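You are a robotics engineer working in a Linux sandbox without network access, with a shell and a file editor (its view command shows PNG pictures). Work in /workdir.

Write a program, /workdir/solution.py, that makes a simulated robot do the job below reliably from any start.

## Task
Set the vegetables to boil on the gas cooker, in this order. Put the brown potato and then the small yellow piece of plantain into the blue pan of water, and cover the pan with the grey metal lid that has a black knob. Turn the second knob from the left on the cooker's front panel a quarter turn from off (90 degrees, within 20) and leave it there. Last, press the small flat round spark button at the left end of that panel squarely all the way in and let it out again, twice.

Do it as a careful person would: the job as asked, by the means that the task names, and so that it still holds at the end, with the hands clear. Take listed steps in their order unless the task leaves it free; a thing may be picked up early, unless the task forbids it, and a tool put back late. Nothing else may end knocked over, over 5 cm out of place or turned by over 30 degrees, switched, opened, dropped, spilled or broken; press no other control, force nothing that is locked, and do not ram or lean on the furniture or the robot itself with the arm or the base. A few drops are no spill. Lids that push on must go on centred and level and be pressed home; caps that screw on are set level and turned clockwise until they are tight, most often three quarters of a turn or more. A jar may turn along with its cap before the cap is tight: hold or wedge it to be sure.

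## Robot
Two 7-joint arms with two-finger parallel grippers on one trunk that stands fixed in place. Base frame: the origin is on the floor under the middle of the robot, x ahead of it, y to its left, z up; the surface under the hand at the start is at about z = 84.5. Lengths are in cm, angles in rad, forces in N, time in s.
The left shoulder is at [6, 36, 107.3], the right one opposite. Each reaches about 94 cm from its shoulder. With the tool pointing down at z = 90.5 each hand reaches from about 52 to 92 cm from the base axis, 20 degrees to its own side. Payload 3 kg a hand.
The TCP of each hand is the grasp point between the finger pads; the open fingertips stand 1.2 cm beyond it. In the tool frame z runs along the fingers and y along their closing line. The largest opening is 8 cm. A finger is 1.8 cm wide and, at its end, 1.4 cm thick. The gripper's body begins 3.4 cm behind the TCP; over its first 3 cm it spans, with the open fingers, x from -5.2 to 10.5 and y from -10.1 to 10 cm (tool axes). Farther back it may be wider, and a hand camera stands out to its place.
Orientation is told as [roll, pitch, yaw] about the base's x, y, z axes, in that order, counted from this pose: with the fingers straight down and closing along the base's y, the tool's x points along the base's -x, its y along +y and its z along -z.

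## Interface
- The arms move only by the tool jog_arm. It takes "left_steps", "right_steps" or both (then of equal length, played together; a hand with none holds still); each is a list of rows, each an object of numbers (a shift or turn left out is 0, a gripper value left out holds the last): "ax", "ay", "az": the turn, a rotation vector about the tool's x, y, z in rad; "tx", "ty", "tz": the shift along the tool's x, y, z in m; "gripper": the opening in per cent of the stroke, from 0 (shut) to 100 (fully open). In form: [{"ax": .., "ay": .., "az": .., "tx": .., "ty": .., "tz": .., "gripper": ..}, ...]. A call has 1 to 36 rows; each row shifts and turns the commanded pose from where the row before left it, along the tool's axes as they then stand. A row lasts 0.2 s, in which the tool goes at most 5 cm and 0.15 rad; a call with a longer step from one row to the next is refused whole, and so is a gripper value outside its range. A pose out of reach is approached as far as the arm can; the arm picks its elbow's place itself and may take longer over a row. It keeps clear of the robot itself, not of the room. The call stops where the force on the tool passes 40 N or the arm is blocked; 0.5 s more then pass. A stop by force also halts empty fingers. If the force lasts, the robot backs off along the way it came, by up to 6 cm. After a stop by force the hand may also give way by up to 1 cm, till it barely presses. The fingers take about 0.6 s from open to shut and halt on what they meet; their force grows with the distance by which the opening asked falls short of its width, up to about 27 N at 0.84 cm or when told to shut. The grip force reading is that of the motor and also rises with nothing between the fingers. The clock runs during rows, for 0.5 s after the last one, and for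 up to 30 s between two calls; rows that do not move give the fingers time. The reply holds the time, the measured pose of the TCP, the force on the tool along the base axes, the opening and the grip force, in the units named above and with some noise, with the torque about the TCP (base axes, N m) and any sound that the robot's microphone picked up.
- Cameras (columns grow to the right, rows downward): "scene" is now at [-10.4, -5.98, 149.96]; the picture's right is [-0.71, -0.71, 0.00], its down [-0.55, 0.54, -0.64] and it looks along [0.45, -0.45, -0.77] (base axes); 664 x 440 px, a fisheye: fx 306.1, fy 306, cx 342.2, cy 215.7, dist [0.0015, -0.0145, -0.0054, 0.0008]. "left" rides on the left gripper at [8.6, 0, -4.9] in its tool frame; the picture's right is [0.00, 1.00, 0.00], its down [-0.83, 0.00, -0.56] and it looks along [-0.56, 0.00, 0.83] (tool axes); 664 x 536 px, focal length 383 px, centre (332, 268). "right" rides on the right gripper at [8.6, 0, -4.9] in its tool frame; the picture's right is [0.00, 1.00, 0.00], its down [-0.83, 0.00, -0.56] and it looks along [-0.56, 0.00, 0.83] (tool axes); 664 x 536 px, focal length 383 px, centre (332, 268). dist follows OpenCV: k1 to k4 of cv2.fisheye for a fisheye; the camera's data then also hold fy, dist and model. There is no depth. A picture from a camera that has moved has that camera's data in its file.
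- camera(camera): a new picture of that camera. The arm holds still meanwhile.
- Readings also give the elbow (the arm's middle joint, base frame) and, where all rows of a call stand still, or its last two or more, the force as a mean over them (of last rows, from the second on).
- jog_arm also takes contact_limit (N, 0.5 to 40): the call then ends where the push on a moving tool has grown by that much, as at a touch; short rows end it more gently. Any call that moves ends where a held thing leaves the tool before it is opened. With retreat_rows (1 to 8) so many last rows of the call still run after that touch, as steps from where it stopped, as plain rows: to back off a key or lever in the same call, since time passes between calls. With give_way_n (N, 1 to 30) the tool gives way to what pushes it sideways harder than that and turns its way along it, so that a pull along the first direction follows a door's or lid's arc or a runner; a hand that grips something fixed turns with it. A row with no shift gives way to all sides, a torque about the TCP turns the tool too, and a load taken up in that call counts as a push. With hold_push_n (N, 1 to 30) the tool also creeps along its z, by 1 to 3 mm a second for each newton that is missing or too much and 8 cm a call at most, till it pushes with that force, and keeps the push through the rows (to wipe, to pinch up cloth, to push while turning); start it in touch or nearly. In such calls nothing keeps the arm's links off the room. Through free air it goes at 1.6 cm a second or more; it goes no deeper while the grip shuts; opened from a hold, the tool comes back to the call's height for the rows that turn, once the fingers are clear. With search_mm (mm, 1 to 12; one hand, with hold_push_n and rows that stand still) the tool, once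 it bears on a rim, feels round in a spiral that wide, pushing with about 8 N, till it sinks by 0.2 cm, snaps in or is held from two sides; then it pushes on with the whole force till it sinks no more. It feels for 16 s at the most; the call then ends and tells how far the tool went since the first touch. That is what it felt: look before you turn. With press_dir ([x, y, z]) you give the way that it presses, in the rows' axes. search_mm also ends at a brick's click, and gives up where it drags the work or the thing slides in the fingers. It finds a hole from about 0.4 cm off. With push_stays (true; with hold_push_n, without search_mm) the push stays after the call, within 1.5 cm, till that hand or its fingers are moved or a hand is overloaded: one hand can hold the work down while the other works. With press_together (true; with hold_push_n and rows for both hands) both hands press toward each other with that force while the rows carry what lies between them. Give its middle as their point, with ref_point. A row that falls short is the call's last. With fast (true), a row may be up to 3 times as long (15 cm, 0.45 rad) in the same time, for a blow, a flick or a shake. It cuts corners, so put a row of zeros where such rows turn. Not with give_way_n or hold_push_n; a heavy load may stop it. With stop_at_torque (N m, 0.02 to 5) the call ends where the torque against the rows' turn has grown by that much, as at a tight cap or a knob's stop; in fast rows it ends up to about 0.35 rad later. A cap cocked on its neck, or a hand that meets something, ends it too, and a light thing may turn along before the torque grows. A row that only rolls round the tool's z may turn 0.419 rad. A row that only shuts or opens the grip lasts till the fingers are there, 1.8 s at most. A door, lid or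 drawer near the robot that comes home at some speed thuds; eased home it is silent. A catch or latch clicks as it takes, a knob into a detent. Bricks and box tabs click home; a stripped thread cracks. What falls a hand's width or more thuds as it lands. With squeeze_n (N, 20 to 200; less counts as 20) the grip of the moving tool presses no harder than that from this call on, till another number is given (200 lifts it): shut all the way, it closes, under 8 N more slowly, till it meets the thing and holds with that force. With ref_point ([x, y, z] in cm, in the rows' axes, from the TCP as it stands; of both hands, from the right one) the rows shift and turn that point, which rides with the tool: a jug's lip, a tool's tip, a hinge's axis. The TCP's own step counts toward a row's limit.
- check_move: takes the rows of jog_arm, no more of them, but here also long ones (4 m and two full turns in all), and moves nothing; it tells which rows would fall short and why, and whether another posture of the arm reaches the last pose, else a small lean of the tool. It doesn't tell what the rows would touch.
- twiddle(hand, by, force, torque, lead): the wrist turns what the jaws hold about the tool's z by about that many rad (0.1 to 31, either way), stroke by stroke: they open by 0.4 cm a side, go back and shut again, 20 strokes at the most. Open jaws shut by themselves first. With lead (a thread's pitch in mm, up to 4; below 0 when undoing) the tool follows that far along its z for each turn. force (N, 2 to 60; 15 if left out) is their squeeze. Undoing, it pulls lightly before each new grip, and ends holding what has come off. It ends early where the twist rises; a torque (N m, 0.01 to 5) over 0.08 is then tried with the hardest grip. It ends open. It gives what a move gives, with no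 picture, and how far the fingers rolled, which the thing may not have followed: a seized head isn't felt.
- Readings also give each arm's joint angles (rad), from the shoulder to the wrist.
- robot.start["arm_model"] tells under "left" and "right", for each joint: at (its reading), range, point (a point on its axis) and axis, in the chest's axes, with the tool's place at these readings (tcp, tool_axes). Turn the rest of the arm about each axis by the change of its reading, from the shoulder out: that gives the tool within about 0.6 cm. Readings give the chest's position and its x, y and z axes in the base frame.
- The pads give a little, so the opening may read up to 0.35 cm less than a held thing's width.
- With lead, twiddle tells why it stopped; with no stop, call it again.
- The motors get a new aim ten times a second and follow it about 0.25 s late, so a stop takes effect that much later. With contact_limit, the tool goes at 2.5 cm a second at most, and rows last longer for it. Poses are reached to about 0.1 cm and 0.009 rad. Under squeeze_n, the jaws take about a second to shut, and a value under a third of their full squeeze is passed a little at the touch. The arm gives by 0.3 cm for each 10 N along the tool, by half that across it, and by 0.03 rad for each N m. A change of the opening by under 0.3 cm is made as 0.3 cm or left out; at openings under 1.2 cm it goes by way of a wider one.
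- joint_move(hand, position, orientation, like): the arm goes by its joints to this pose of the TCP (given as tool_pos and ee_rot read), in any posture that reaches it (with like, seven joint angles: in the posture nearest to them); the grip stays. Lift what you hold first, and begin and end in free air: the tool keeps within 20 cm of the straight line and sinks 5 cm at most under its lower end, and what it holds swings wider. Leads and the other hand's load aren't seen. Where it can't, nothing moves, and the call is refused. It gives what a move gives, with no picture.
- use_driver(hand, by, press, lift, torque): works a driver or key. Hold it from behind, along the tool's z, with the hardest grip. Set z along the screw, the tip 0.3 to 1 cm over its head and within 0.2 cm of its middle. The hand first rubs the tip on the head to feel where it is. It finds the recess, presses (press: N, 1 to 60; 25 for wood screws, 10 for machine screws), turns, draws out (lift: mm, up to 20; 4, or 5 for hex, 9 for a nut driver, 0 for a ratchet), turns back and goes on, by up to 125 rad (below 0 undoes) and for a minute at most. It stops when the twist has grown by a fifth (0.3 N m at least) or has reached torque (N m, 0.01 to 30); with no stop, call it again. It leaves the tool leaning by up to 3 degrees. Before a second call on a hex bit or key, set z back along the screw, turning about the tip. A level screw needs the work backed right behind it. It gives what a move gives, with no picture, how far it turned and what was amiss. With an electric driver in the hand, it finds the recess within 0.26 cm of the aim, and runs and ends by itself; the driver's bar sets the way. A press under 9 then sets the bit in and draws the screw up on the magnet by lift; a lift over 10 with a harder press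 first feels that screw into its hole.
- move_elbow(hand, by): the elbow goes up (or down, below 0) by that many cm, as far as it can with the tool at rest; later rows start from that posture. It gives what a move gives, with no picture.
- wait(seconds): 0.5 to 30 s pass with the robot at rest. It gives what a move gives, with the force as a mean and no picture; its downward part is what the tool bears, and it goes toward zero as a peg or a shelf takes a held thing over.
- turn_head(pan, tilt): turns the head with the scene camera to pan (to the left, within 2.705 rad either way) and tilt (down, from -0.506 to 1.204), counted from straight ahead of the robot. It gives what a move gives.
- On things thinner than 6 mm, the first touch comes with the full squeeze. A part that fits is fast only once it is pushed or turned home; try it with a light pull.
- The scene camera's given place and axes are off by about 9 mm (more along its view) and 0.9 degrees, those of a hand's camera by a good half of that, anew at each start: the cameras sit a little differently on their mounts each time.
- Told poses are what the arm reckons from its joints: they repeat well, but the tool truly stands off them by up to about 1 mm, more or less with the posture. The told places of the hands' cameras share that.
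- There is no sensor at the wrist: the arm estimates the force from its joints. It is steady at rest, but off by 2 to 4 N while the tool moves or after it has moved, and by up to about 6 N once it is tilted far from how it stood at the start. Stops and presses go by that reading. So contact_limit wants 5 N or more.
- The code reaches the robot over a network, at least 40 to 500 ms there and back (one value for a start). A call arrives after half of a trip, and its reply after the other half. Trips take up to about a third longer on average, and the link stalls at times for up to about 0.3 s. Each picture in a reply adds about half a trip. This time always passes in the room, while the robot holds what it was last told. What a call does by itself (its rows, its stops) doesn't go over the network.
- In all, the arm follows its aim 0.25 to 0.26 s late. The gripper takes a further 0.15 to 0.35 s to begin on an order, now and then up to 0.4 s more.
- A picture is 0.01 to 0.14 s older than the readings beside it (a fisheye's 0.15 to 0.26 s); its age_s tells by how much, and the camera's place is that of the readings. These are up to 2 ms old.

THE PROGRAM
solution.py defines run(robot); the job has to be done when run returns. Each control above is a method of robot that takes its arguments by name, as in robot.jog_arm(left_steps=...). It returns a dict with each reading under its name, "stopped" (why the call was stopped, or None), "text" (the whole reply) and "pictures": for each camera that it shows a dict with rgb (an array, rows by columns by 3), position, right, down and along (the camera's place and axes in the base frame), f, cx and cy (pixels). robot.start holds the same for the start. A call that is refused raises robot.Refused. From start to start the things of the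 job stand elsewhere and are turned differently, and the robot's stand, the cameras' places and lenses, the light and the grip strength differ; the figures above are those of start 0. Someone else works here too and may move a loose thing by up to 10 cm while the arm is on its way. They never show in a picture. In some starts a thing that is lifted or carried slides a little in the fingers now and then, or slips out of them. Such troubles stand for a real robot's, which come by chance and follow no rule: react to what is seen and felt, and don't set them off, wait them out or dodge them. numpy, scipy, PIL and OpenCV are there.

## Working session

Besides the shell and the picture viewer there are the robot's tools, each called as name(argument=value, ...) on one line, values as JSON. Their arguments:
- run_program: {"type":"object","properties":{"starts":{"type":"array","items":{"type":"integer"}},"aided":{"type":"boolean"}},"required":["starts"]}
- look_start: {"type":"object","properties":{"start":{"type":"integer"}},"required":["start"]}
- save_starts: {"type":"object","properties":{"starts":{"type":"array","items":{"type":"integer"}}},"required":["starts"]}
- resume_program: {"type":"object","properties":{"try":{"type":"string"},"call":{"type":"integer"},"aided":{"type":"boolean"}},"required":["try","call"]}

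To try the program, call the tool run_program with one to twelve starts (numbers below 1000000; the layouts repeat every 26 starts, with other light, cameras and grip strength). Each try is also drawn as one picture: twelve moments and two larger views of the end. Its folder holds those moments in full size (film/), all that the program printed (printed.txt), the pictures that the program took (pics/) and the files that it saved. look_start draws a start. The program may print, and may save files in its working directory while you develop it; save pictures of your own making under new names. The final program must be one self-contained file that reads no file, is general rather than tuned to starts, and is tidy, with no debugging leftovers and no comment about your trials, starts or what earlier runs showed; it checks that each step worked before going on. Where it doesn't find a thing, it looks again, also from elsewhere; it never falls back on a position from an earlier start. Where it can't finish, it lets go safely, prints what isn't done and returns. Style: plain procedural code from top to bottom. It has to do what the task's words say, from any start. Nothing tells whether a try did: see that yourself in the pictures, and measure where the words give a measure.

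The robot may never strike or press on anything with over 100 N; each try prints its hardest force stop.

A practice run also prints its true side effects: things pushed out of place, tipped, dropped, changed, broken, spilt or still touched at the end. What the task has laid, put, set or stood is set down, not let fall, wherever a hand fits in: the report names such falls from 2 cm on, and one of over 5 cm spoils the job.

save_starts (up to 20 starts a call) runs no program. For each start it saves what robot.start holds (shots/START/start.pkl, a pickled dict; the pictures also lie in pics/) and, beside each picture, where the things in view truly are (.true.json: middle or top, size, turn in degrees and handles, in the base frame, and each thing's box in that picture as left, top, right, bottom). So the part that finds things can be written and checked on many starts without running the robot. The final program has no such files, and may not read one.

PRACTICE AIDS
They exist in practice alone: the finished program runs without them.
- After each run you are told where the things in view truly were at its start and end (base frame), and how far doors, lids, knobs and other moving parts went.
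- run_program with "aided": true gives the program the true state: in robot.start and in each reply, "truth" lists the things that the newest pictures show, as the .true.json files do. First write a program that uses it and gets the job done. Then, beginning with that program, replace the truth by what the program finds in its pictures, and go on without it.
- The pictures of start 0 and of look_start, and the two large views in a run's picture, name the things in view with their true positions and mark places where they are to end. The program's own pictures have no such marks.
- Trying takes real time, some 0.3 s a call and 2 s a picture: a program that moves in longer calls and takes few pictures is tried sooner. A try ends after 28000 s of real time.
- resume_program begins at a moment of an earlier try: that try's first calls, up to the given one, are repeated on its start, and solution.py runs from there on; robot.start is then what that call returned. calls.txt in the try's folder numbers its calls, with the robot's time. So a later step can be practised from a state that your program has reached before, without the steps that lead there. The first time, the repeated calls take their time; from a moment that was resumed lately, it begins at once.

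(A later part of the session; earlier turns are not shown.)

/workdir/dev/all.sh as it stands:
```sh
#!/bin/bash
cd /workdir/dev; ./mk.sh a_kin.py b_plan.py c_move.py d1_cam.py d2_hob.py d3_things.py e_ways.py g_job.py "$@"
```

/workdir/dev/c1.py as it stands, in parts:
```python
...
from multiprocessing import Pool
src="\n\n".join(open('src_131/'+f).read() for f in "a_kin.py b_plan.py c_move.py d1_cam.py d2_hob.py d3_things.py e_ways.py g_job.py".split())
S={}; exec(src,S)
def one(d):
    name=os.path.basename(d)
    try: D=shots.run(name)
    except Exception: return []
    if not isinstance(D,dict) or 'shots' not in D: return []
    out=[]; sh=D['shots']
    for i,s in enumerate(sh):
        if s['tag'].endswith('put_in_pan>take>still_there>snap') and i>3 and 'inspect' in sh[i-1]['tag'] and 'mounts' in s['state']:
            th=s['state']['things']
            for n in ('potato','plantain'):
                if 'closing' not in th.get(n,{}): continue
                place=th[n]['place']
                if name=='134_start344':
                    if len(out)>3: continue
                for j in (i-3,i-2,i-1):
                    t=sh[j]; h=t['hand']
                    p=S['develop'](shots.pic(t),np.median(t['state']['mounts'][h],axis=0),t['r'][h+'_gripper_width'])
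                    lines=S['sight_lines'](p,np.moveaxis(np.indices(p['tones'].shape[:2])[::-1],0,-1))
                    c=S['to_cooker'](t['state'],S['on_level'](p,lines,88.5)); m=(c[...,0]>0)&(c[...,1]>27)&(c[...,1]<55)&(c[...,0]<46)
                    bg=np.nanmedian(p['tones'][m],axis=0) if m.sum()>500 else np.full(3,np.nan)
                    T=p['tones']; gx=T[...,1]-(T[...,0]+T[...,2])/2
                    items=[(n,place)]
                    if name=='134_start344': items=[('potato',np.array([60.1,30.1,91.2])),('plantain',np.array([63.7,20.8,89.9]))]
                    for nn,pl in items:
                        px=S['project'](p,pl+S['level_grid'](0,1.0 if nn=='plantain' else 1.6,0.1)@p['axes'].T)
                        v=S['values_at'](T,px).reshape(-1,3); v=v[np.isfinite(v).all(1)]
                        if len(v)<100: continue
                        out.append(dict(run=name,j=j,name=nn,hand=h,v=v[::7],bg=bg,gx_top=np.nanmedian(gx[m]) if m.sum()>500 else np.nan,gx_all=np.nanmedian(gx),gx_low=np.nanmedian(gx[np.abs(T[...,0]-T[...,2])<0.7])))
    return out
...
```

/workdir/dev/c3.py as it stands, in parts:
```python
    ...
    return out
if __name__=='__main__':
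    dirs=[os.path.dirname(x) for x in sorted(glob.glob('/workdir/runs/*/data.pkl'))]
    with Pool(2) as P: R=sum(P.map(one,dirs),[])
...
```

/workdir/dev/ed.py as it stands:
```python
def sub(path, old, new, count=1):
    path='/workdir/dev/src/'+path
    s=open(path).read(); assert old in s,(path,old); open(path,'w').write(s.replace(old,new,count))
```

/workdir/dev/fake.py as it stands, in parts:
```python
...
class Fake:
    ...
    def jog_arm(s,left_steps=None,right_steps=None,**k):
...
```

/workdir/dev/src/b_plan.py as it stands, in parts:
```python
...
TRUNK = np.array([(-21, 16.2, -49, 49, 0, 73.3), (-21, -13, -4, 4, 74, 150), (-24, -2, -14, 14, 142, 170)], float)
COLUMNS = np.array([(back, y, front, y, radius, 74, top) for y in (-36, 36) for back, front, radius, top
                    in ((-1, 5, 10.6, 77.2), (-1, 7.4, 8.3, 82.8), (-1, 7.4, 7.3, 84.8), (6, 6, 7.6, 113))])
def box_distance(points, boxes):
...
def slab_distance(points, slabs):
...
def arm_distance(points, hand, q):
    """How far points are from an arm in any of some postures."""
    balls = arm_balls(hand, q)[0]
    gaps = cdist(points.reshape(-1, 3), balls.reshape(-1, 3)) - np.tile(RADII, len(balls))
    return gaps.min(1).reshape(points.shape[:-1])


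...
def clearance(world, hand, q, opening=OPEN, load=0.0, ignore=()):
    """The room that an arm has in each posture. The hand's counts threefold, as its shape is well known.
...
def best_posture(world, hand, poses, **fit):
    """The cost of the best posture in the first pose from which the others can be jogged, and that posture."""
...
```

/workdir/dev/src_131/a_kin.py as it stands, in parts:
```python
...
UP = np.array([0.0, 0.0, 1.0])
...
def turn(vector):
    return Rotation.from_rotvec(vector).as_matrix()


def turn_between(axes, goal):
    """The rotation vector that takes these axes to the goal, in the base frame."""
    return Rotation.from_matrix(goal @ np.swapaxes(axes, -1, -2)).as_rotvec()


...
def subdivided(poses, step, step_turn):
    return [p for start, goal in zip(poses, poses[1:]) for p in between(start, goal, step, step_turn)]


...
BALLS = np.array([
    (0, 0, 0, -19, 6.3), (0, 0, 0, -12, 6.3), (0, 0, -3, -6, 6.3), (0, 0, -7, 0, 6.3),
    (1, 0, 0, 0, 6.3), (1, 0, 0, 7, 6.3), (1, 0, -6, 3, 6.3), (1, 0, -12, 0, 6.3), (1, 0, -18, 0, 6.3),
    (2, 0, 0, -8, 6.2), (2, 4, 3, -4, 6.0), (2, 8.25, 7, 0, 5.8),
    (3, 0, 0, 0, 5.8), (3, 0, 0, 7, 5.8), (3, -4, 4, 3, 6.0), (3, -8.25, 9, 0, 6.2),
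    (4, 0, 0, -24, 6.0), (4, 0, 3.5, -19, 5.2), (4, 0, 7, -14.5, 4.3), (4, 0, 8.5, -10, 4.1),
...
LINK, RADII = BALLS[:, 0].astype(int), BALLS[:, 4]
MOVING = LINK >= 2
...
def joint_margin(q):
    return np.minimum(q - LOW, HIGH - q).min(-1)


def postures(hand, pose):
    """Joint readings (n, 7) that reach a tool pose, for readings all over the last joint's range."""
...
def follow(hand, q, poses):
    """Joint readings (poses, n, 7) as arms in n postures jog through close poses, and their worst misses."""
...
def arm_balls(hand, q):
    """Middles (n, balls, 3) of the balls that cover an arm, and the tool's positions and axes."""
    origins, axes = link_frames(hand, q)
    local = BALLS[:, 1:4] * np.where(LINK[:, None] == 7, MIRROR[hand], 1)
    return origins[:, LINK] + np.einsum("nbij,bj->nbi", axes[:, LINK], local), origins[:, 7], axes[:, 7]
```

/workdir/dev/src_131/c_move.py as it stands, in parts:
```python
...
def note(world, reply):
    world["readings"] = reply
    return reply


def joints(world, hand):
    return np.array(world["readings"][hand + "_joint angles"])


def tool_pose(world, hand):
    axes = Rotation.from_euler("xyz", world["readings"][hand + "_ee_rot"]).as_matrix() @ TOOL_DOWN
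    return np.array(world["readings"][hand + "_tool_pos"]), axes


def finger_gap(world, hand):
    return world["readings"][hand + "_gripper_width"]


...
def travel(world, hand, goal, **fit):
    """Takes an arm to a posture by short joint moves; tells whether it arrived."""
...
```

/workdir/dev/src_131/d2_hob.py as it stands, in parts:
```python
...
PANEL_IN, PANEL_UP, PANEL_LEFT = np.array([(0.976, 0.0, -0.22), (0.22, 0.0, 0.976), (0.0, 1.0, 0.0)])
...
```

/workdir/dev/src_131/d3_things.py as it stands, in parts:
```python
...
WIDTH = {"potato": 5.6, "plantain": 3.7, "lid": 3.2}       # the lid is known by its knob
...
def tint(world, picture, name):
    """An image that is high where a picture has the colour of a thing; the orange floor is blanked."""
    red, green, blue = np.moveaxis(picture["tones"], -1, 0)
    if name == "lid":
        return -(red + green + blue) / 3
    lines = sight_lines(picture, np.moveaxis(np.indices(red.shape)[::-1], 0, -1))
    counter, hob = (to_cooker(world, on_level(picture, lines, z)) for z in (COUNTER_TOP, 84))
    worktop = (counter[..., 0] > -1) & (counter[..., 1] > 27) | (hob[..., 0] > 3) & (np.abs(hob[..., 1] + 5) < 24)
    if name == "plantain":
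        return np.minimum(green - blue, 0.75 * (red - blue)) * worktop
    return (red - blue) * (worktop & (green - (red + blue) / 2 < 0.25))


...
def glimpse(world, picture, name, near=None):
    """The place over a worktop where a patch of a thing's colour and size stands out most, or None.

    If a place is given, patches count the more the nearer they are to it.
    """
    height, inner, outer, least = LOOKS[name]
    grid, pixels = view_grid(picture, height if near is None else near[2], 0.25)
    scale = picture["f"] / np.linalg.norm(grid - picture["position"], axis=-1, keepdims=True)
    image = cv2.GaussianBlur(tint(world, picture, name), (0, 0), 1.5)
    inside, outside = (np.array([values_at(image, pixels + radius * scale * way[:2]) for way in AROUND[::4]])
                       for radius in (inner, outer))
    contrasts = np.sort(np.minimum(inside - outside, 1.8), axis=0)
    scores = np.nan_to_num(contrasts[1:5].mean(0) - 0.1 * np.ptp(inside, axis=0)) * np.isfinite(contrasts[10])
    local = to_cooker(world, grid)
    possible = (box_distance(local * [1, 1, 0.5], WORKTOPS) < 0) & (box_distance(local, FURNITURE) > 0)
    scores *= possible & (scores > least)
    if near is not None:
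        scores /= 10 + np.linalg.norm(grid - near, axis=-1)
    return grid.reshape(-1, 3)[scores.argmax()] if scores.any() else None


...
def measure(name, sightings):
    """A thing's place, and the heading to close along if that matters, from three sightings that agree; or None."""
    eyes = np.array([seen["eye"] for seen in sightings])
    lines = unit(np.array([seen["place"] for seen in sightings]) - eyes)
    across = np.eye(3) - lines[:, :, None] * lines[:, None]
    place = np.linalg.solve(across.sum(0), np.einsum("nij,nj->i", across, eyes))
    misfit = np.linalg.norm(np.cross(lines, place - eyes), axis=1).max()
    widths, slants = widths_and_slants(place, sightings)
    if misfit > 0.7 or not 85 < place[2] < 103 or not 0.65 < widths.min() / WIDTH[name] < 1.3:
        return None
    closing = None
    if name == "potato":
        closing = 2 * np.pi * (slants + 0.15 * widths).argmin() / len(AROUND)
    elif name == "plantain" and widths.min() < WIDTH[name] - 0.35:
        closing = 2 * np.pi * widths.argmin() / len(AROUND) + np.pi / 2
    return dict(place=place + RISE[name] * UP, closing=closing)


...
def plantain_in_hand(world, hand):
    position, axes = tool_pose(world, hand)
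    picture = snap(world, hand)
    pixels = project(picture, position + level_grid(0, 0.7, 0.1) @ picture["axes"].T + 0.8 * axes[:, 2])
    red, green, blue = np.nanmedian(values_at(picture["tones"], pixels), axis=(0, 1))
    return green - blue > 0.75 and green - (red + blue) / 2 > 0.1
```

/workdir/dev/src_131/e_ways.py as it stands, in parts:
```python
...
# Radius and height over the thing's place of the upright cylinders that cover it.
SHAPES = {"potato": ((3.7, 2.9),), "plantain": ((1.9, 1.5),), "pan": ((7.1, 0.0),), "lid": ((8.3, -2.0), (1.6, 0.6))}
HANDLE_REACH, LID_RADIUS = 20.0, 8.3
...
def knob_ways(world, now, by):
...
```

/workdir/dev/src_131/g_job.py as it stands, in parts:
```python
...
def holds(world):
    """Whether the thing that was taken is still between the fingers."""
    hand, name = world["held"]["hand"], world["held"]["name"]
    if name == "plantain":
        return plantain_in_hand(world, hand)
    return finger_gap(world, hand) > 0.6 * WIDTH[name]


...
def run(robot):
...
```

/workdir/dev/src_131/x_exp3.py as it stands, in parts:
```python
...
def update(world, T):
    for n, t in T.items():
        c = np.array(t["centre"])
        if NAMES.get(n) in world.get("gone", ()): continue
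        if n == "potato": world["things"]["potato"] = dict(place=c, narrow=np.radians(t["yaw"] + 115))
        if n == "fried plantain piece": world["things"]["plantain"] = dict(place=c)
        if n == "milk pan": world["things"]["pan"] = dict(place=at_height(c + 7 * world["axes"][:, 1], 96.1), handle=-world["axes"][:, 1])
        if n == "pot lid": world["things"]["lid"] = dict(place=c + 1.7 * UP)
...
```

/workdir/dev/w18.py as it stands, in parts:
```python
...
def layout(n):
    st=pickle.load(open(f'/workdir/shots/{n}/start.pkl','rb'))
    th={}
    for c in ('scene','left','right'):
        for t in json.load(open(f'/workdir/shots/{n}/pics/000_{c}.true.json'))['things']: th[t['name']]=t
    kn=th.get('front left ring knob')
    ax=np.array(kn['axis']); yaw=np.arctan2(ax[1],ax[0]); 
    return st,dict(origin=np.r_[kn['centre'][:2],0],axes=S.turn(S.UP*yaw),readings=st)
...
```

```bash
cd /workdir/dev; python - <<'EOF'
from ed import sub
sub('d3_things.py',"(worktop & (green - (red + blue) / 2 < 0.25))","(worktop & (green - blue < 1.05))")
EOF
cat > c4.py <<'EOF'
# old against new tint: scores at the potato and elsewhere; measured places and widths
import sys, glob, os, pickle, numpy as np, shots, cv2
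from multiprocessing import Pool
np.set_printoptions(precision=2,suppress=True,linewidth=200)
def load(d):
    src="\n\n".join(open(d+'/'+f).read() for f in "a_kin.py b_plan.py c_move.py d1_cam.py d2_hob.py d3_things.py e_ways.py g_job.py".split())
    src=src.replace("    scores *= possible & (scores > least)","    LAST.update(s=scores*possible,g=grid)\n    scores *= possible & (scores > least)")
    src=src.replace("    if misfit > 0.7 or","    LAST.update(w=widths)\n    if misfit > 0.7 or")
    S={'LAST':{}}; exec(src,S); return S
A,B=load('src_131'),load('src')
def one(d):
    name=os.path.basename(d)
    try: D=shots.run(name)
    except Exception: return []
    if not isinstance(D,dict) or 'shots' not in D: return []
    out=[]; sh=D['shots']; done=set()
    for i,s in enumerate(sh):
        if s['tag'].endswith('take>still_there>snap') and i>3 and 'inspect' in sh[i-1]['tag'] and 'mounts' in s['state']:
            th=s['state']['things']
            for n in ('potato','plantain','lid'):
                if 'closing' not in th.get(n,{}) or (n=='lid')!=('lid' in s['tag']): continue
                place=th[n]['place']
                if name=='134_start344':
                    if out: continue
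                    place=np.array([60.1,30.1,91.2])
                row=dict(run=name,i=i,name=n)
                for key,S in (('old',A),('new',B)):
                    if n!='potato' and key=='old': continue
                    seen=[]; sc=[]
                    for j in (i-3,i-2,i-1):
                        t=sh[j]; h=t['hand']
                        p=S['develop'](shots.pic(t),np.median(t['state']['mounts'][h],axis=0),t['r'][h+'_gripper_width'])
                        seen.append(S['sight'](t['state'],p,n,place)); L=S['LAST']
                        m=np.linalg.norm((L['g']-place)[...,:2],axis=-1)<5
                        sc.append((L['s'][m].max() if m.any() else np.nan,L['s'][~m].max()))
                    row[key+'_sc']=np.array(sc); S['LAST'].pop('w',None)
                    row[key]=S['measure'](n,seen) if all(x and x['outline'] is not None for x in seen) else None
                    row[key+'_w']=S['LAST'].get('w')
                out.append(row)
    return out
if __name__=='__main__':
    dirs=[os.path.dirname(x) for x in sorted(glob.glob('/workdir/runs/*/data.pkl'))]
    with Pool(2) as P: R=sum(P.map(one,dirs),[])
    pickle.dump(R,open('c4.pkl','wb')); Q=[0,1,10,50,90,99,100]
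    P_=[r for r in R if r['name']=='potato']
    for k in ('old','new'):
        sc=np.vstack([r[k+'_sc'] for r in P_]); print(k,'at',np.nanpercentile(sc[:,0],Q),'else',np.nanpercentile(sc[:,1],Q),'none',[r['run'] for r in P_ if r[k] is None])
    print('diff',np.percentile([np.linalg.norm(r['old']['place']-r['new']['place']) for r in P_ if r['old'] and r['new']],Q))
    print([(r['run'],r['new_sc'][:,1].round(2)) for r in P_ if r['new_sc'][:,1].max()>0.25])
    for n in ('potato','plantain','lid'):
        W=np.array([r['new_w'] for r in R if r['name']==n and r['new_w'] is not None])/B['WIDTH'][n]
        print(n,len(W),'min',np.percentile(W.min(1),Q),'mean',np.percentile(W.mean(1),Q),'max',np.percentile(W.max(1),Q))
EOF
time python c4.py 2>&1 | tail -12 | cut -c1-900
```

```text
old at [0.41 0.47 0.56 0.62 0.71 0.85 1.  ] else [0.02 0.03 0.05 0.13 0.31 0.51 1.56] none ['134_start344']
new at [0.41 0.48 0.56 0.62 0.71 0.86 1.  ] else [0.02 0.03 0.05 0.13 0.31 0.48 0.59] none ['134_start344']
diff [0.   0.   0.   0.   0.   0.49 0.58]
[('027_start0', array([0.15, 0.2 , 0.28], dtype=float32)), ('027_start2', array([0.46, 0.39, 0.4 ], dtype=float32)), ('028_start0', array([0.13, 0.28, 0.26], dtype=float32)), ('028_start2', array([0.45, 0.41, 0.35], dtype=float32)), ('029_start16', array([0.23, 0.29, 0.28], dtype=float32)), ('076_start7', array([0.18, 0.35, 0.39], dtype=float32)), ('124_start222', array([0.29, 0.18, 0.31], dtype=float32)), ('124_start223', array([0.39, 0.35, 0.19], dtype=float32)), ('124_start226', array([0.08, 0.06, 0.28], dtype=float32)), ('125_start231', array([0.3 , 0.28, 0.4 ], dtype=float32)), ('126_start243', array([0.26, 0.26, 0.4 ], dtype=float32)), ('126_start244', array([0.15, 0.43, 0.36], dtype=float32)), ('127_start262', array([0.46, 0.5 , 0.43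], dtype=float32)), ('127_start267', array([0.33, 0.48, 0.47], dtype=float32)), ('127_start269', array([0.24, 0.25, 0.32], dtype=float32)), ('130_star
potato 98 min [0.96 1.02 1.04 1.08 1.1  1.11 1.11] mean [1.15 1.15 1.17 1.18 1.21 1.26 1.28] max [1.22 1.24 1.28 1.3  1.38 1.49 1.51]
plantain 103 min [0.81 0.93 1.   1.02 1.03 1.04 1.05] mean [0.99 1.   1.02 1.04 1.05 1.06 1.07] max [1.01 1.03 1.04 1.06 1.08 1.09 1.13]
lid 84 min [1.   1.01 1.02 1.03 1.04 1.05 1.05] mean [1.02 1.02 1.03 1.04 1.05 1.05 1.05] max [1.03 1.03 1.04 1.05 1.05 1.06 1.06]
real	0m59.696s
user	1m40.811s
sys	0m9.818s
```

```bash
cd /workdir/dev; cat > c5.py <<'EOF'
import pickle,numpy as np,cv2,shots
from c4 import B as S
R=[r for r in pickle.load(open('c4.pkl','rb')) if r['name']=='potato' and r['new_sc'][:,1].max()>0.38]
tiles=[]
for r in R[:12]:
    sh=shots.run(r['run'])['shots']; j=r['i']-3+int(r['new_sc'][:,1].argmax()); t=sh[j]; h=t['hand']
    p=S['develop'](shots.pic(t),np.median(t['state']['mounts'][h],axis=0),t['r'][h+'_gripper_width'])
    place=sh[r['i']]['state']['things']['potato']['place'] if r['run']!='134_start344' else np.array([60.1,30.1,91.2])
    S['glimpse'](t['state'],p,'potato',place); L=S['LAST']; m=np.linalg.norm((L['g']-place)[...,:2],axis=-1)<5
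    g=L['g'].reshape(-1,3)[np.where(m,0,L['s']).argmax()]
    im=p['rgb'].copy(); cv2.circle(im,tuple(S['project'](p,g).astype(int)),25,(0,255,0),3)
    cv2.putText(im,f"{r['run']} {r['new_sc'][:,1].max():.2f}",(5,30),0,1,(0,255,255),2); tiles.append(cv2.resize(im,(332,268)))
while len(tiles)%4: tiles.append(tiles[0]*0)
cv2.imwrite('/workdir/view/a.png',np.vstack([np.hstack(tiles[i:i+4]) for i in range(0,len(tiles),4)])[...,::-1])
EOF
python c5.py
```

```text
(no output)
```

View /workdir/view/a.png

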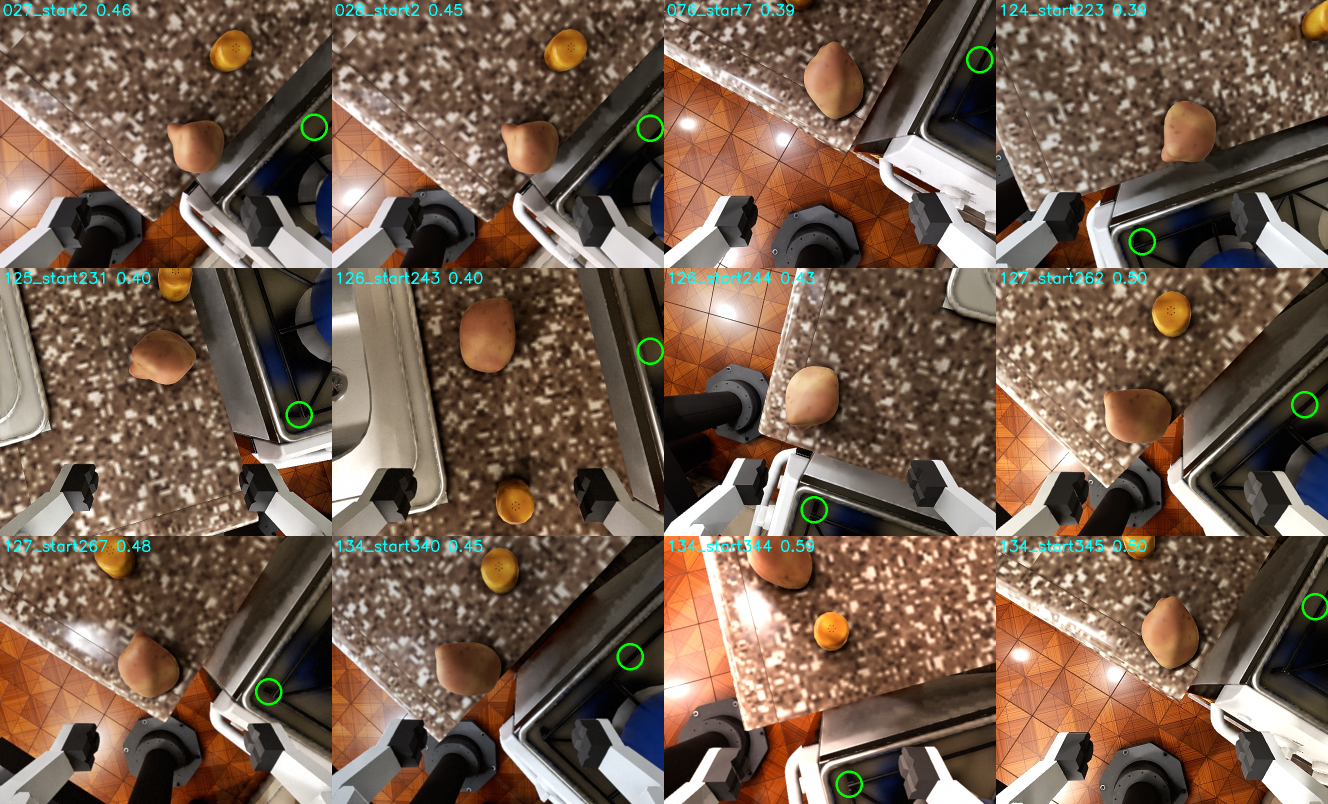

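```bash
cd /workdir/dev; python w12.py 124 125 126 127 130 131 134 2>&1 | tail -4 | cut -c1-400;  python - <<'EOF'
from ed import sub
sub('d3_things.py',"return (red - blue) * (worktop & (green - blue < 1.05))","return np.maximum(red - blue, 0) * (worktop & (green - blue < 1.05))")
EOF
python w12.py 124 125 126 127 130 131 134 2>&1 | tail -4 | cut -c1-400; python c4.py 2>&1 | head -4 | cut -c1-500
```

```text
0 195 potato [-0.02  0.    0.02  0.05  0.09] 0.0 plantain [0.   0.01 0.02 0.03 0.04] 0.0
1 192 potato [0.59 0.79 1.02 1.15 1.23] 1.0 plantain [0.02 0.09 0.16 0.33 0.5 ] 0.0
2 205 potato [0.53 0.73 0.99 1.15 1.21] 1.0 plantain [0.11 0.7  1.13 1.36 1.43] 0.971
[('130_start294', 32), ('130_start294', 33), ('130_start294', 34), ('130_start308', 31), ('130_start308', 32), ('130_start308', 33)]
0 195 potato [-0.02 -0.01  0.02  0.05  0.09] 0.0 plantain [0.   0.01 0.02 0.03 0.04] 0.0
1 192 potato [0.59 0.79 1.01 1.15 1.23] 1.0 plantain [0.02 0.09 0.16 0.33 0.5 ] 0.0
2 205 potato [0.53 0.73 0.98 1.15 1.21] 1.0 plantain [0.11 0.7  1.13 1.36 1.43] 0.971
[('130_start294', 32), ('130_start294', 33), ('130_start294', 34), ('130_start308', 31), ('130_start308', 32), ('130_start308', 33)]
old at [0.41 0.47 0.56 0.62 0.71 0.85 1.  ] else [0.02 0.03 0.05 0.13 0.31 0.51 1.56] none ['134_start344']
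new at [0.41 0.48 0.56 0.62 0.71 0.86 1.  ] else [0.02 0.03 0.05 0.13 0.29 0.45 0.51] none ['134_start344']
diff [0.   0.   0.   0.   0.   0.49 0.58]
[('027_start0', array([0.15, 0.19, 0.28], dtype=float32)), ('027_start2', array([0.46, 0.37, 0.34], dtype=float32)), ('028_start0', array([0.13, 0.28, 0.26], dtype=float32)), ('028_start2', array([0.45, 0.39, 0.33], dtype=float32)), ('029_start16', array([0.23, 0.29, 0.28], dtype=float32)), ('076_start7', array([0.18, 0.33, 0.31], dtype=float32)), ('124_start222', array([0.29, 0.18, 0.31], dtype=float32)), ('124_start223', array([0.38, 0.33, 0.17], dtype=float32)), ('124_start226', array([0.09, 
```

```bash
cd /workdir/dev; python - <<'EOF'
from ed import sub
sub('d3_things.py',"return np.maximum(red - blue, 0) * (worktop & (green - blue < 1.05))","return (red - blue) * (worktop & (green - blue < 1.05))")
sub('d3_things.py',"not 0.65 < widths.min() / WIDTH[name] < 1.3:","not 0.8 < widths.mean() / WIDTH[name] < 1.45:")
sub('d3_things.py',"return green - blue > 0.75 and green - (red + blue) / 2 > 0.1","return green - blue > 0.9 and green - (red + blue) / 2 > -0.05")
sub('g_job.py',"""        return plantain_in_hand(world, hand)
""","""        return world["readings"][hand + "_grip_force"] > 2.0 or plantain_in_hand(world, hand)
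""")
EOF
grep -n "" /workdir/runs/134_start338/calls.txt | sed -n '138,148p'; cat > src/x_exp12.py <<'EOF'


def run(robot):
    world = {"robot": robot, "readings": robot.start, "things": {}, "in pan": dict.fromkeys(SHAPES), "held": None}
    world["origin"], world["axes"] = np.array([31.75, -44.0, 0]), turn(-np.pi / 4 * UP)
    np.set_printoptions(precision=2, suppress=True, linewidth=200)
    def tell():
        q = joints(world, "left"); b = arm_balls("left", q)[0][0]
        print(q, tool_pose(world, "left")[0], world["readings"]["left_ee_rot"])
        for n, d in (("trunk", box_distance(b, TRUNK)), ("columns", slab_distance(b, COLUMNS[:4])), ("other", arm_distance(b, "right", joints(world, "right")))):
            d = np.where(MOVING, d - RADII, 99); i = d.argmin(); print("   ", n, round(d[i], 2), "ball", i, BALLS[i], b[i])
    print(joints(world, "right"))
    tell()
    for i in range(8):
        r = note(world, robot.jog_arm(left_steps=[{"az": 0.1}]))
        print([l for l in r["text"].split("\n") if "reach" in l]); tell()
EOF
./all.sh x_exp12.py
```

```text
138:138 213.3 s joint_move
139:139 214.5 s joint_move
140:140 215.8 s jog_arm
141:141 218.8 s jog_arm
142:142 220.1 s jog_arm
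143:143 221.8 s jog_arm
144:144 223.3 s jog_arm
145:145 224.1 s jog_arm
146:146 226.0 s jog_arm
147:147 228.3 s joint_move
148:148 230.6 s joint_move
```

resume_program(try="134_start338", call=142)

```text
start 338: the program ran to its end; ended at 227 s after 8 calls; force stops 0; side effects: knob front left is still touched; picture: runs/135_start338/film.png
truly, at the start (base frame, cm): potato middle [84.1, -40.8, 91.2], turned 142.0 degrees; milk pan middle [44.3, -57.6, 91.9], turned -135.0 degrees; fried plantain piece middle [63.0, -17.7, 89.9], turned -49.0 degrees; pot lid middle [37.8, -74.6, 89.9], turned -135.0 degrees; front left ring knob middle [31.7, -44.0, 79.8], turned to 0.0 degrees (shut 0.0, open 150.0); spark button middle [43.1, -33.7, 79.6], slid to -0.0 (shut 0.0, open 0.3); pan support middle [57.4, -60.7, 86.1], turned -135.0 degrees; burner cap middle [32.5, -69.3, 86.3], turned -135.0 degrees; back left ring knob middle [37.3, -38.3, 79.8], turned to 0.0 degrees (shut 0.0, open 150.0); front right ring knob middle [26.0, -49.6, 79.8], turned to 0.0 degrees (shut 0.0, open 150.0)
truly, at the end (base frame, cm): potato middle [47.2, -54.2, 90.5], turned 88.0 degrees; fried plantain piece middle [52.1, -51.1, 89.4], turned -126.0 degrees; pot lid middle [49.2, -52.2, 98.4], turned -136.0 degrees; spark button middle [43.1, -33.7, 79.6], slid to -0.0 (shut 0.0, open 0.3); front right ring knob middle [26.0, -49.6, 79.8], turned to 0.0 degrees (shut 0.0, open 150.0); back right ring knob middle [20.4, -55.3, 79.8], turned to 0.0 degrees (shut 0.0, open 150.0); oven knob middle [14.3, -61.3, 79.8], turned to 0.0 degrees (shut 0.0, open 190.0); oven door middle [29.3, -49.4, 54.1], turned to -0.0 degrees (shut 0.0, open 88.0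); burner cap middle [32.5, -69.3, 86.3], turned -135.0 degrees; pan support middle [57.4, -60.7, 86.1], turned -135.0 degrees; pan support middle [40.7, -77.4, 86.1], turned -135.0 degrees
truly, parts that move: front left ring knob turns from 0 (shut) to 150 (open) degrees: 0 at the start, 0 to 25.2 on the way, 25.2 at the end; spark button slides from 0 (shut) to 3 (open) mm: -0 at the start, -0 to -0 on the way, -0 at the end; back left ring knob turns from 0 (shut) to 150 (open) degrees: 0 at the start, 0 to 0 on the way, 0 at the end; front right ring knob turns from 0 (shut) to 150 (open) degrees: 0 at the start, 0 to 0 on the way, 0 at the end; hot tap turns from 0 (shut) to 120 (open) degrees: 0 at the start, 0 to 0 on the way, 0 at the end; oven door turns from 0 (shut) to 88 (open) degrees: -0 at the start, -0 to -0 on the way, -0 at the end; back right ring knob turns from 0 (shut) to 150 (open) degrees: 0 at the start, 0 to 0 on the way, 0 at the end; oven knob turns from 0 (shut) to 190 (open) degrees: 0 at the start, 0 to 0 on the way, 0 at the end
 -40.78  82.81]
    other 3.84 ball 24 [5.  8.8 3.5 0.  5.3] [ 16.88 -25.26  90.47]
[]
[ 0.62  1.39  0.98  1.37 -2.67  0.83  1.65] [ 30.47 -42.51  80.23] [0.492, -1.072, -1.45]
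    trunk 5.9 ball 36 [ 7.   0.   7.7 -6.3  3.1] [ 20.68 -42.    81.11]
    columns 1.43 ball 37 [ 7.   0.   7.7 -8.5  3.1] [ 19.44 -40.44  82.04]
    other 3.86 ball 24 [5.  8.8 3.5 0.  5.3] [ 16.94 -25.29  90.41]
[]
[ 0.64  1.37  0.95  1.37 -2.66  0.82  1.57] [ 30.49 -42.5   80.23] [0.654, -1.016, -1.635]
    trunk 5.2 ball 36 [ 7.   0.   7.7 -6.3  3.1] [ 20.59 -41.56  80.35]
    columns 1.2 ball 37 [ 7.   0.   7.7 -8.5  3.1] [ 19.35 -39.99  81.27]
    other 3.81 ball 24 [5.  8.8 3.5 0.  5.3] [ 16.85 -25.24  90.32]
["left hand out of reach, approached as far as the arm can: row 1 (row 1: the arm would meet the robot's body; short by 0.0 cm and 0.052 rad)"]
[ 0.65  1.36  0.94  1.36 -2.65  0.81  1.53] [ 30.51 -42.49  80.24] [0.702, -0.984, -1.696]
    trunk 4.95 ball 36 [ 7.   0.   7.7 -6.3  3.1] [ 20.48 -41.36  80.12]
    columns 1.04 ball 37 [ 7.   0.   7.7 -8.5  3.1] [ 19.25 -39.79  81.05]
    other 3.82 ball 24 [5.  8.8 3.5 0.  5.3] [ 16.84 -25.24  90.44]
["left hand out of reach, approached as far as the arm can: row 1 (row 1: the arm would meet the robot's body; short by 0.0 cm and 0.087 rad)"]
[ 0.65  1.36  0.93  1.36 -2.65  0.81  1.52] [ 30.51 -42.49  80.24] [0.712, -0.979, -1.71]
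    trunk 5.02 ball 36 [ 7.   0.   7.7 -6.3  3.1] [ 20.66 -41.32  80.09]
    columns 1.2 ball 37 [ 7.   0.   7.7 -8.5  3.1] [ 19.43 -39.75  81.02]
    other 3.94 ball 24 [5.  8.8 3.5 0.  5.3] [ 17.   -25.24  90.46]
["left hand out of reach, approached as far as the arm can: row 1 (row 1: the arm would meet the robot's body; short by 0.0 cm and 0.105 rad)"]
[ 0.65  1.36  0.93  1.36 -2.65  0.81  1.52] [ 30.51 -42.49  80.24] [0.712, -0.979, -1.712]
    trunk 5.02 ball 36 [ 7.   0.   7.7 -6.3  3.1] [ 20.66 -41.32  80.09]
    columns 1.2 ball 37 [ 7.   0.   7.7 -8.5  3.1] [ 19.43 -39.75  81.02]
    other 3.94 ball 24 [5.  8.8 3.5 0.  5.3] [ 17.   -25.24  90.46]
["left hand out of reach, approached as far as the arm can: row 1 (row 1: the arm would meet the robot's body; short by 0.0 cm and 0.105 rad)"]
[ 0.65  1.36  0.93  1.36 -2.65  0.81  1.52] [ 30.51 -42.49  80.24] [0.714, -0.977, -1.712]
    trunk 5.01 ball 36 [ 7.   0.   7.7 -6.3  3.1] [ 20.67 -41.31  80.07]
    columns 1.2 ball 37 [ 7.   0.   7.7 -8.5  3.1] [ 19.43 -39.74  81.  ]
    other 3.94 ball 24 [5.  8.8 3.5 0.  5.3] [ 17.   -25.23  90.45]
```

```bash
cd /workdir/dev; ./all.sh z_debug.py; cat > k1.py <<'EOF'
import sys,numpy as np
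from w18 import layout,S
np.set_printoptions(precision=2,suppress=True,linewidth=200)
base=S.COLUMNS.copy()
for n,org in ((0,(31.75,-44.0)),(10,(35.3,-40.45))):
    st,world=layout(n); world['origin']=np.r_[org,0]; world['axes']=S.turn(-np.pi/4*S.UP)
    world.update(things={},held=None); world['in pan']=dict.fromkeys(S.SHAPES)
    rd=dict(st); rd['left_joint angles']=[0.948,0.703,0.358,1.621,-0.675,0.614,0.918]; rd['right_joint angles']=[-1.937,-0.499,-0.058,2.599,-0.024,1.302,-0.771]; world['readings']=rd
    for now in (0,0.42):
        ways=S.knob_ways(world,now,np.pi/2-now); labels=[(0,0)]+[(l,s) for l in (6,10,14,19,25) for s in range(-90,91,30)]
        out=[]
        for i,w in enumerate(ways):
            c,q=S.best_posture(world,w['hand'],w['poses'],opening=None)
            if np.isfinite(c):
                tr=S.follow(w['hand'],q[None],w['poses'][:1]+S.subdivided(w['poses'],2,0.12))[0][:,0]
                b=S.arm_balls(w['hand'],tr)[0][:,S.MOVING]
                col=(S.slab_distance(b,S.COLUMNS)-S.RADII[S.MOVING]).min(); room=S.clearance(world,w['hand'],tr,opening=None).min()
                out.append((round(c+w['cost'],1),w['hand'][0],labels[i//2%len(labels)],i%2,round(col,2),round(room,2)))
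        print(n,now,*[f"{a}:{h}{l}f{f} col{c} room{r}" for a,h,l,f,c,r in sorted(out)[:7]],sep='\n    ')
EOF
python k1.py; grep -h "reach ->" -A0 /workdir/runs/127_start260/log.txt | tail -5; for d in /workdir/runs/1[23]*_start*; do n=${d##*start}; if [ $((n%26)) = 0 ] && [ -f $d/log.txt ]; then echo $d $(grep "read_panel" $d/log.txt | cut -c20-25); fi; done
```

```text
0
    0
    9.7:l(14, -30)f0 col1.05 room1.05
    9.9:l(19, -30)f0 col1.0 room1.0
    11.4:l(25, -30)f0 col1.07 room1.07
    11.4:l(25, -30)f1 col1.07 room1.07
0
    0.42
    11.1:l(25, -30)f0 col1.07 room1.07
    11.5:l(25, -30)f1 col1.07 room1.07
10
    0
    2.9:l(6, -30)f1 col2.75 room2.75
    3.1:l(6, -60)f1 col2.53 room2.53
    3.1:l(6, 0)f1 col2.52 room2.52
    3.3:l(10, -30)f1 col3.12 room3.12
    3.4:l(10, -60)f1 col3.47 room3.47
    3.6:l(6, -90)f1 col2.15 room2.15
    3.8:l(10, 0)f1 col2.57 room2.57
10
    0.42
    3.2:l(6, -90)f1 col2.52 room2.52
    3.7:l(6, -60)f1 col2.19 room2.19
    3.9:l(10, -90)f1 col3.26 room3.26
    4.0:l(10, -60)f1 col2.88 room2.88
    4.1:l(6, 0)f0 col2.22 room2.22
    4.2:l(6, 30)f0 col2.14 room2.14
    4.4:l(0, 0)f1 col1.28 room1.28
   = reach -> {'hand': 'left', 'cost': 2.47, 'total': 9.67} cpu 1.0
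--
   = reach -> {'hand': 'left', 'cost': 1.83, 'total': 2.4} cpu 0.3
--
   = reach -> {'hand': 'left', 'cost': 0.0, 'total': 1.0} cpu 0.2
/workdir/runs/126_start234 0.0 cp 0.36 c 1.55 c
/workdir/runs/127_start260 -0.0 c 1.62 c
/workdir/runs/131_start286 -0.02 0.37 c 1.54 c
/workdir/runs/134_start338 0.0 cp 0.42 c 1.38 c 1.58 c
```

```bash
cd /workdir/dev; cat > k2.py <<'EOF'
import sys,numpy as np
from w18 import layout,S
np.set_printoptions(precision=2,suppress=True,linewidth=200)
st,world=layout(0); world['origin']=np.r_[31.75,-44.0,0]; world['axes']=S.turn(-np.pi/4*S.UP)
world.update(things={},held=None); world['in pan']=dict.fromkeys(S.SHAPES)
rd=dict(st); rd['left_joint angles']=[0.948,0.703,0.358,1.621,-0.675,0.614,0.918]; rd['right_joint angles']=[-1.937,-0.499,-0.058,2.599,-0.024,1.302,-0.771]; world['readings']=rd
inward,left=world['axes']@S.PANEL_IN,world['axes'][:,1]
L=[(l,s) for l in (10,14,17,20,25) for s in range(-60,16,15)]
S.panel_leans=lambda w:[(S.turn(np.radians(l)*S.turn(inward*np.radians(s))@left),np.radians(l)) for l,s in L]
ways=[w for w in S.knob_ways(world,0,np.pi/2) if w['hand']=='left']
for i,w in enumerate(ways):
    if i%2: continue
    poses=w['poses']; q=S.postures('left',poses[0])
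    if not len(q): print(L[i//2],'no ik'); continue
    tr,miss=S.follow('left',q,poses[:1]+S.subdivided(poses,2,0.12))
    b=S.arm_balls('left',tr.reshape(-1,7))[0]
    col=(S.slab_distance(b,S.COLUMNS)-S.RADII).reshape(len(tr),len(q),-1)
    room=S.clearance(world,'left',tr.reshape(-1,7),opening=None).reshape(len(tr),-1).min(0)
    ok=(miss<0.5)&(S.joint_margin(tr).min(0)>0.1)
    k=np.where(ok,room,-99).argmax()
    c=col[:,k]; c[:,~S.MOVING]=99
    hand=c[:,S.LINK==7]; arm=c[:,S.LINK<7]
    print(L[i//2],'room %.2f'%room[k],'hand %.2f ball %d step %d/%d'%(hand.min(),np.flatnonzero(S.LINK==7)[hand.min(0).argmin()],hand.min(1).argmin(),len(tr)),'arm %.2f ball %d step %d'%(arm.min(),arm.min(0).argmin(),arm.min(1).argmin()),'per step',hand.min(1)[2:-2:2])
EOF
python k2.py
```

```text
(10, -60) room -3.70 hand 0.61 ball 37 step 0/19 arm -2.26 ball 21 step 2 per step [1.62 1.25 1.14 1.35 1.89 2.77 2.78 2.78]
(10, -45) room -5.80 hand 1.15 ball 37 step 6/19 arm -5.80 ball 21 step 2 per step [1.79 1.33 1.15 1.27 1.73 2.55 2.64 2.64]
(10, -30) room -6.68 hand 1.16 ball 37 step 7/19 arm -6.68 ball 21 step 2 per step [1.98 1.45 1.18 1.21 1.59 2.33 2.39 2.39]
(10, -15) room 0.74 hand 1.19 ball 37 step 7/19 arm 0.74 ball 24 step 16 per step [2.06 1.6  1.26 1.2  1.47 2.06 2.06 2.06]
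(10, 0) room -0.35 hand 1.05 ball 26 step 18/19 arm -0.35 ball 24 step 16 per step [1.64 1.64 1.38 1.23 1.41 1.64 1.64 1.64]
(10, 15) room -1.79 hand 0.03 ball 26 step 18/19 arm -1.79 ball 24 step 18 per step [1.16 1.16 1.16 1.16 1.16 1.16 1.16 1.16]
(14, -60) room 0.68 hand 1.08 ball 37 step 6/19 arm 3.44 ball 25 step 2 per step [1.59 1.16 1.08 1.34 1.96 2.93 3.63 3.63]
(14, -45) room -1.69 hand 1.06 ball 37 step 6/19 arm -1.57 ball 21 step 2 per step [1.84 1.25 1.06 1.21 1.73 2.62 3.45 3.45]
(14, -30) room 1.05 hand 1.05 ball 37 step 7/19 arm 2.58 ball 24 step 16 per step [2.1  1.38 1.08 1.1  1.5  2.29 3.15 3.15]
(14, -15) room 1.05 hand 1.05 ball 37 step 8/19 arm 1.17 ball 24 step 16 per step [2.37 1.57 1.16 1.05 1.32 1.97 2.72 2.72]
(14, 0) room -0.35 hand 1.08 ball 37 step 8/19 arm -0.35 ball 24 step 1 per step [2.19 1.81 1.31 1.08 1.2  1.72 2.19 2.19]
(14, 15) room -2.60 hand 0.21 ball 26 step 18/19 arm -2.60 ball 24 step 18 per step [1.55 1.55 1.52 1.19 1.18 1.55 1.55 1.55]
(17, -60) room 1.08 hand 1.08 ball 37 step 5/19 arm 4.40 ball 25 step 16 per step [1.65 1.16 1.1  1.4  2.07 3.1  4.29 4.29]
(17, -45) room 1.05 hand 1.05 ball 37 step 6/19 arm 4.26 ball 25 step 16 per step [1.95 1.24 1.05 1.22 1.78 2.72 3.97 4.09]
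(17, -30) room 1.01 hand 1.01 ball 37 step 7/19 arm 3.20 ball 24 step 2 per step [2.26 1.37 1.04 1.06 1.48 2.3  3.46 3.75]
(17, -15) room 0.98 hand 0.98 ball 37 step 9/20 arm 1.50 ball 24 step 17 per step [3.03 2.   1.31 1.   1.05 1.51 2.37 3.27]
(17, 0) room -0.35 hand 0.98 ball 37 step 10/20 arm -0.35 ball 24 step 18 per step [3.17 2.29 1.54 1.1  0.98 1.27 1.97 2.65]
(17, 15) room -3.19 hand 0.50 ball 26 step 19/20 arm -3.19 ball 24 step 19 per step [2.32 1.91 1.84 1.3  1.04 1.15 1.67 1.91]
(20, -60) room 0.04 hand 1.14 ball 37 step 5/20 arm 5.35 ball 25 step 16 per step [1.78 1.21 1.17 1.51 2.23 3.31 4.68 4.95]
(20, -45) room 1.08 hand 1.08 ball 37 step 6/19 arm 5.15 ball 25 step 16 per step [2.13 1.28 1.08 1.27 1.87 2.86 4.15 4.73]
(20, -30) room 1.00 hand 1.00 ball 37 step 8/20 arm 1.42 ball 21 step 3 per step [3.14 1.89 1.17 1.   1.23 1.88 2.91 4.24]
(20, -15) room 0.93 hand 0.93 ball 37 step 9/20 arm 1.85 ball 24 step 17 per step [3.58 2.18 1.32 0.97 1.   1.46 2.34 3.55]
(20, 0) room -0.34 hand 0.90 ball 37 step 10/20 arm -0.34 ball 24 step 18 per step [3.74 2.48 1.57 1.07 0.9  1.15 1.84 2.9 ]
(20, 15) room -3.74 hand 0.54 ball 26 step 19/20 arm -3.74 ball 24 step 19 per step [2.75 2.17 1.93 1.3  0.96 1.   1.48 2.17]
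(25, -60) no ik
(25, -45) room -0.35 hand 1.23 ball 37 step 7/21 arm 6.61 ball 25 step 17 per step [3.3  1.96 1.28 1.29 1.74 2.6  3.81 5.28 6.88]
(25, -30) room 1.07 hand 1.07 ball 37 step 8/20 arm 1.26 ball 21 step 3 per step [3.89 2.27 1.32 1.07 1.32 2.   3.08 4.46]
(25, -15) room 0.92 hand 0.92 ball 37 step 9/20 arm 2.49 ball 24 step 6 per step [4.42 2.58 1.47 0.98 0.98 1.44 2.33 3.58]
(25, 0) room -0.50 hand 0.82 ball 37 step 10/20 arm -0.34 ball 24 step 19 per step [4.32 2.89 1.73 1.07 0.82 1.01 1.67 2.73]
(25, 15) room -4.54 hand 0.22 ball 37 step 19/20 arm -4.54 ball 24 step 19 per step [3.15 2.71 2.12 1.35 0.88 0.81 1.2  2.02]
```

```bash
cd /workdir/dev; cat > src/x_exp12.py <<'EOF'


def run(robot):
    global panel_leans
    world = {"robot": robot, "readings": robot.start, "things": {}, "in pan": dict.fromkeys(SHAPES), "held": None, "parked": {"right"}, "random": np.random.default_rng(0)}
    world["origin"], world["axes"] = np.array([31.75, -44.0, 0]), turn(-np.pi / 4 * UP)
    np.set_printoptions(precision=2, suppress=True, linewidth=200)
    inward, left = world["axes"] @ PANEL_IN, world["axes"][:, 1]
    out = open("out.txt", "w")
    for l, s in [(l, s) for l in (8, 11, 14, 17, 21, 25) for s in (-75, -60, -45, -30, -15)]:
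        panel_leans = lambda w: [(turn(np.radians(l) * turn(inward * np.radians(s)) @ left), np.radians(l))]
        for flip in (0, 1):
            way = [w for w in knob_ways(world, 0.0, np.pi / 2) if w["hand"] == "left"][flip]
            poses = way["poses"]
            path = [tool_pose(world, "left")]
            cost, q = best_posture(world, "left", poses, opening=None)
            if not np.isfinite(cost):
                continue
            if not travel(world, "left", q): print(l, s, flip, "no travel", file=out); continue
            path = [tool_pose(world, "left")]; path += subdivided(path + poses[1:], 3, 0.1)
            rows = [dict(zip(("tx", "ty", "tz", "ax", "ay", "az"), np.r_[(b[0] - a[0]) @ a[1] / 100, turn_between(a[1], b[1]) @ a[1]].tolist())) for a, b in zip(path, path[1:])]
            r = robot.check_move(left_steps=rows)
            print(l, s, flip, "cost %.1f" % cost, len(rows), r["text"][:170].replace("\n", "|"), file=out)
    print(list(r.keys()), r["text"][:900], file=out)
    out.close()
EOF
./all.sh x_exp12.py
```

```text
(no output)
```

resume_program(try="134_start338", call=134)

```text
start 338: the program ran to its end; ended at 280 s after 59 calls; force stops 0; side effects: none; picture: runs/136_start338/film.png
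truly, at the start (base frame, cm): potato middle [84.1, -40.8, 91.2], turned 142.0 degrees; milk pan middle [44.3, -57.6, 91.9], turned -135.0 degrees; fried plantain piece middle [63.0, -17.7, 89.9], turned -49.0 degrees; pot lid middle [37.8, -74.6, 89.9], turned -135.0 degrees; front left ring knob middle [31.7, -44.0, 79.8], turned to 0.0 degrees (shut 0.0, open 150.0); spark button middle [43.1, -33.7, 79.6], slid to -0.0 (shut 0.0, open 0.3); pan support middle [57.4, -60.7, 86.1], turned -135.0 degrees; burner cap middle [32.5, -69.3, 86.3], turned -135.0 degrees; back left ring knob middle [37.3, -38.3, 79.8], turned to 0.0 degrees (shut 0.0, open 150.0); front right ring knob middle [26.0, -49.6, 79.8], turned to 0.0 degrees (shut 0.0, open 150.0)
truly, at the end (base frame, cm): milk pan middle [44.3, -57.6, 91.9], turned -135.0 degrees; pot lid middle [49.2, -52.2, 98.4], turned -136.0 degrees; front left ring knob middle [31.7, -44.0, 79.8], turned to 0.0 degrees (shut 0.0, open 150.0); spark button middle [43.1, -33.7, 79.6], slid to -0.0 (shut 0.0, open 0.3); back left ring knob middle [37.3, -38.3, 79.8], turned to 0.0 degrees (shut 0.0, open 150.0); front right ring knob middle [26.0, -49.6, 79.8], turned to 0.0 degrees (shut 0.0, open 150.0); back right ring knob middle [20.4, -55.3, 79.8], turned to 0.0 degrees (shut 0.0, open 150.0); burner cap middle [49.2, -52.6, 86.3], turned -135.0 degrees; oven knob middle [14.3, -61.3, 79.8], turned to 0.0 degrees (shut 0.0, open 190.0); burner cap middle [32.5, -69.3, 86.3], turned -135.0 degrees; pan support middle [57.4, -60.7, 86.1], turned -135.0 degrees; oven door middle [29.3, -49.4, 54.1], turned to -0.0 degrees (shut 0.0, open 88.0); pan support middle [40.7, -77.4, 86.1], turned -135.0 degrees
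truly, parts that move: front left ring knob turns from 0 (shut) to 150 (open) degrees: 0 at the start, 0 to 0 on the way, 0 at the end; spark button slides from 0 (shut) to 3 (open) mm: -0 at the start, -0 to -0 on the way, -0 at the end; back left ring knob turns from 0 (shut) to 150 (open) degrees: 0 at the start, 0 to 0 on the way, 0 at the end; front right ring knob turns from 0 (shut) to 150 (open) degrees: 0 at the start, 0 to 0 on the way, 0 at the end; hot tap turns from 0 (shut) to 120 (open) degrees: 0 at the start, 0 to 0 on the way, 0 at the end; oven door turns from 0 (shut) to 88 (open) degrees: -0 at the start, -0 to -0 on the way, -0 at the end; back right ring knob turns from 0 (shut) to 150 (open) degrees: 0 at the start, 0 to 0 on the way, 0 at the end; oven knob turns from 0 (shut) to 190 (open) degrees: 0 at the start, 0 to 0 on the way, 0 at the end
```

```bash
cat /workdir/runs/136_start338/out.txt | cut -c1-260
```

```text
11 -30 0 cost 7.0 19 every row is in reach
11 -15 0 cost 6.6 19 every row is in reach
14 -30 0 cost 6.3 19 left hand would fall short: row 7, 8, 9, 10, 11, 12, 13, 14, 15, 16, 17, 18, 19 (row 7: the arm would meet the robot's body; short by 0.0 cm and 0.087 rad; another postur
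14 -15 0 cost 5.4 19 left hand would fall short: row 8, 9, 10, 11, 12, 13, 14, 15, 16, 17, 18, 19 (row 8: the arm would meet the robot's body; short by 0.0 cm and 0.105 rad; another posture o
17 -45 0 cost 6.8 20 every row is in reach
17 -30 0 cost 4.9 19 left hand would fall short: row 8, 9, 10, 11, 12, 13, 14, 15, 16, 17, 18, 19 (row 8: the arm would meet the robot's body; short by 0.0 cm and 0.105 rad; another posture o
17 -15 0 cost 4.4 19 left hand would fall short: row 8, 9, 10, 11, 12, 13, 14, 15, 16, 17, 18, 19 (row 8: the arm would meet the robot's body; short by 0.0 cm and 0.105 rad; another posture o
21 -45 0 cost 5.9 20 every row is in reach
21 -45 1 cost 6.3 20 every row is in reach
21 -30 0 cost 5.4 20 every row is in reach
21 -15 0 cost 4.3 19 left hand would fall short: row 9, 10, 11, 12, 13, 14, 15, 16, 17, 18, 19 (row 9: the arm would meet the robot's body; short by 0.0 cm and 0.105 rad; another posture of t
25 -30 0 cost 4.2 20 every row is in reach
25 -30 1 cost 5.0 20 every row is in reach
25 -15 0 cost 5.3 19 every row is in reach
['stopped', 'text', 'every row is in reach', 'pictures'] every row is in reach
```

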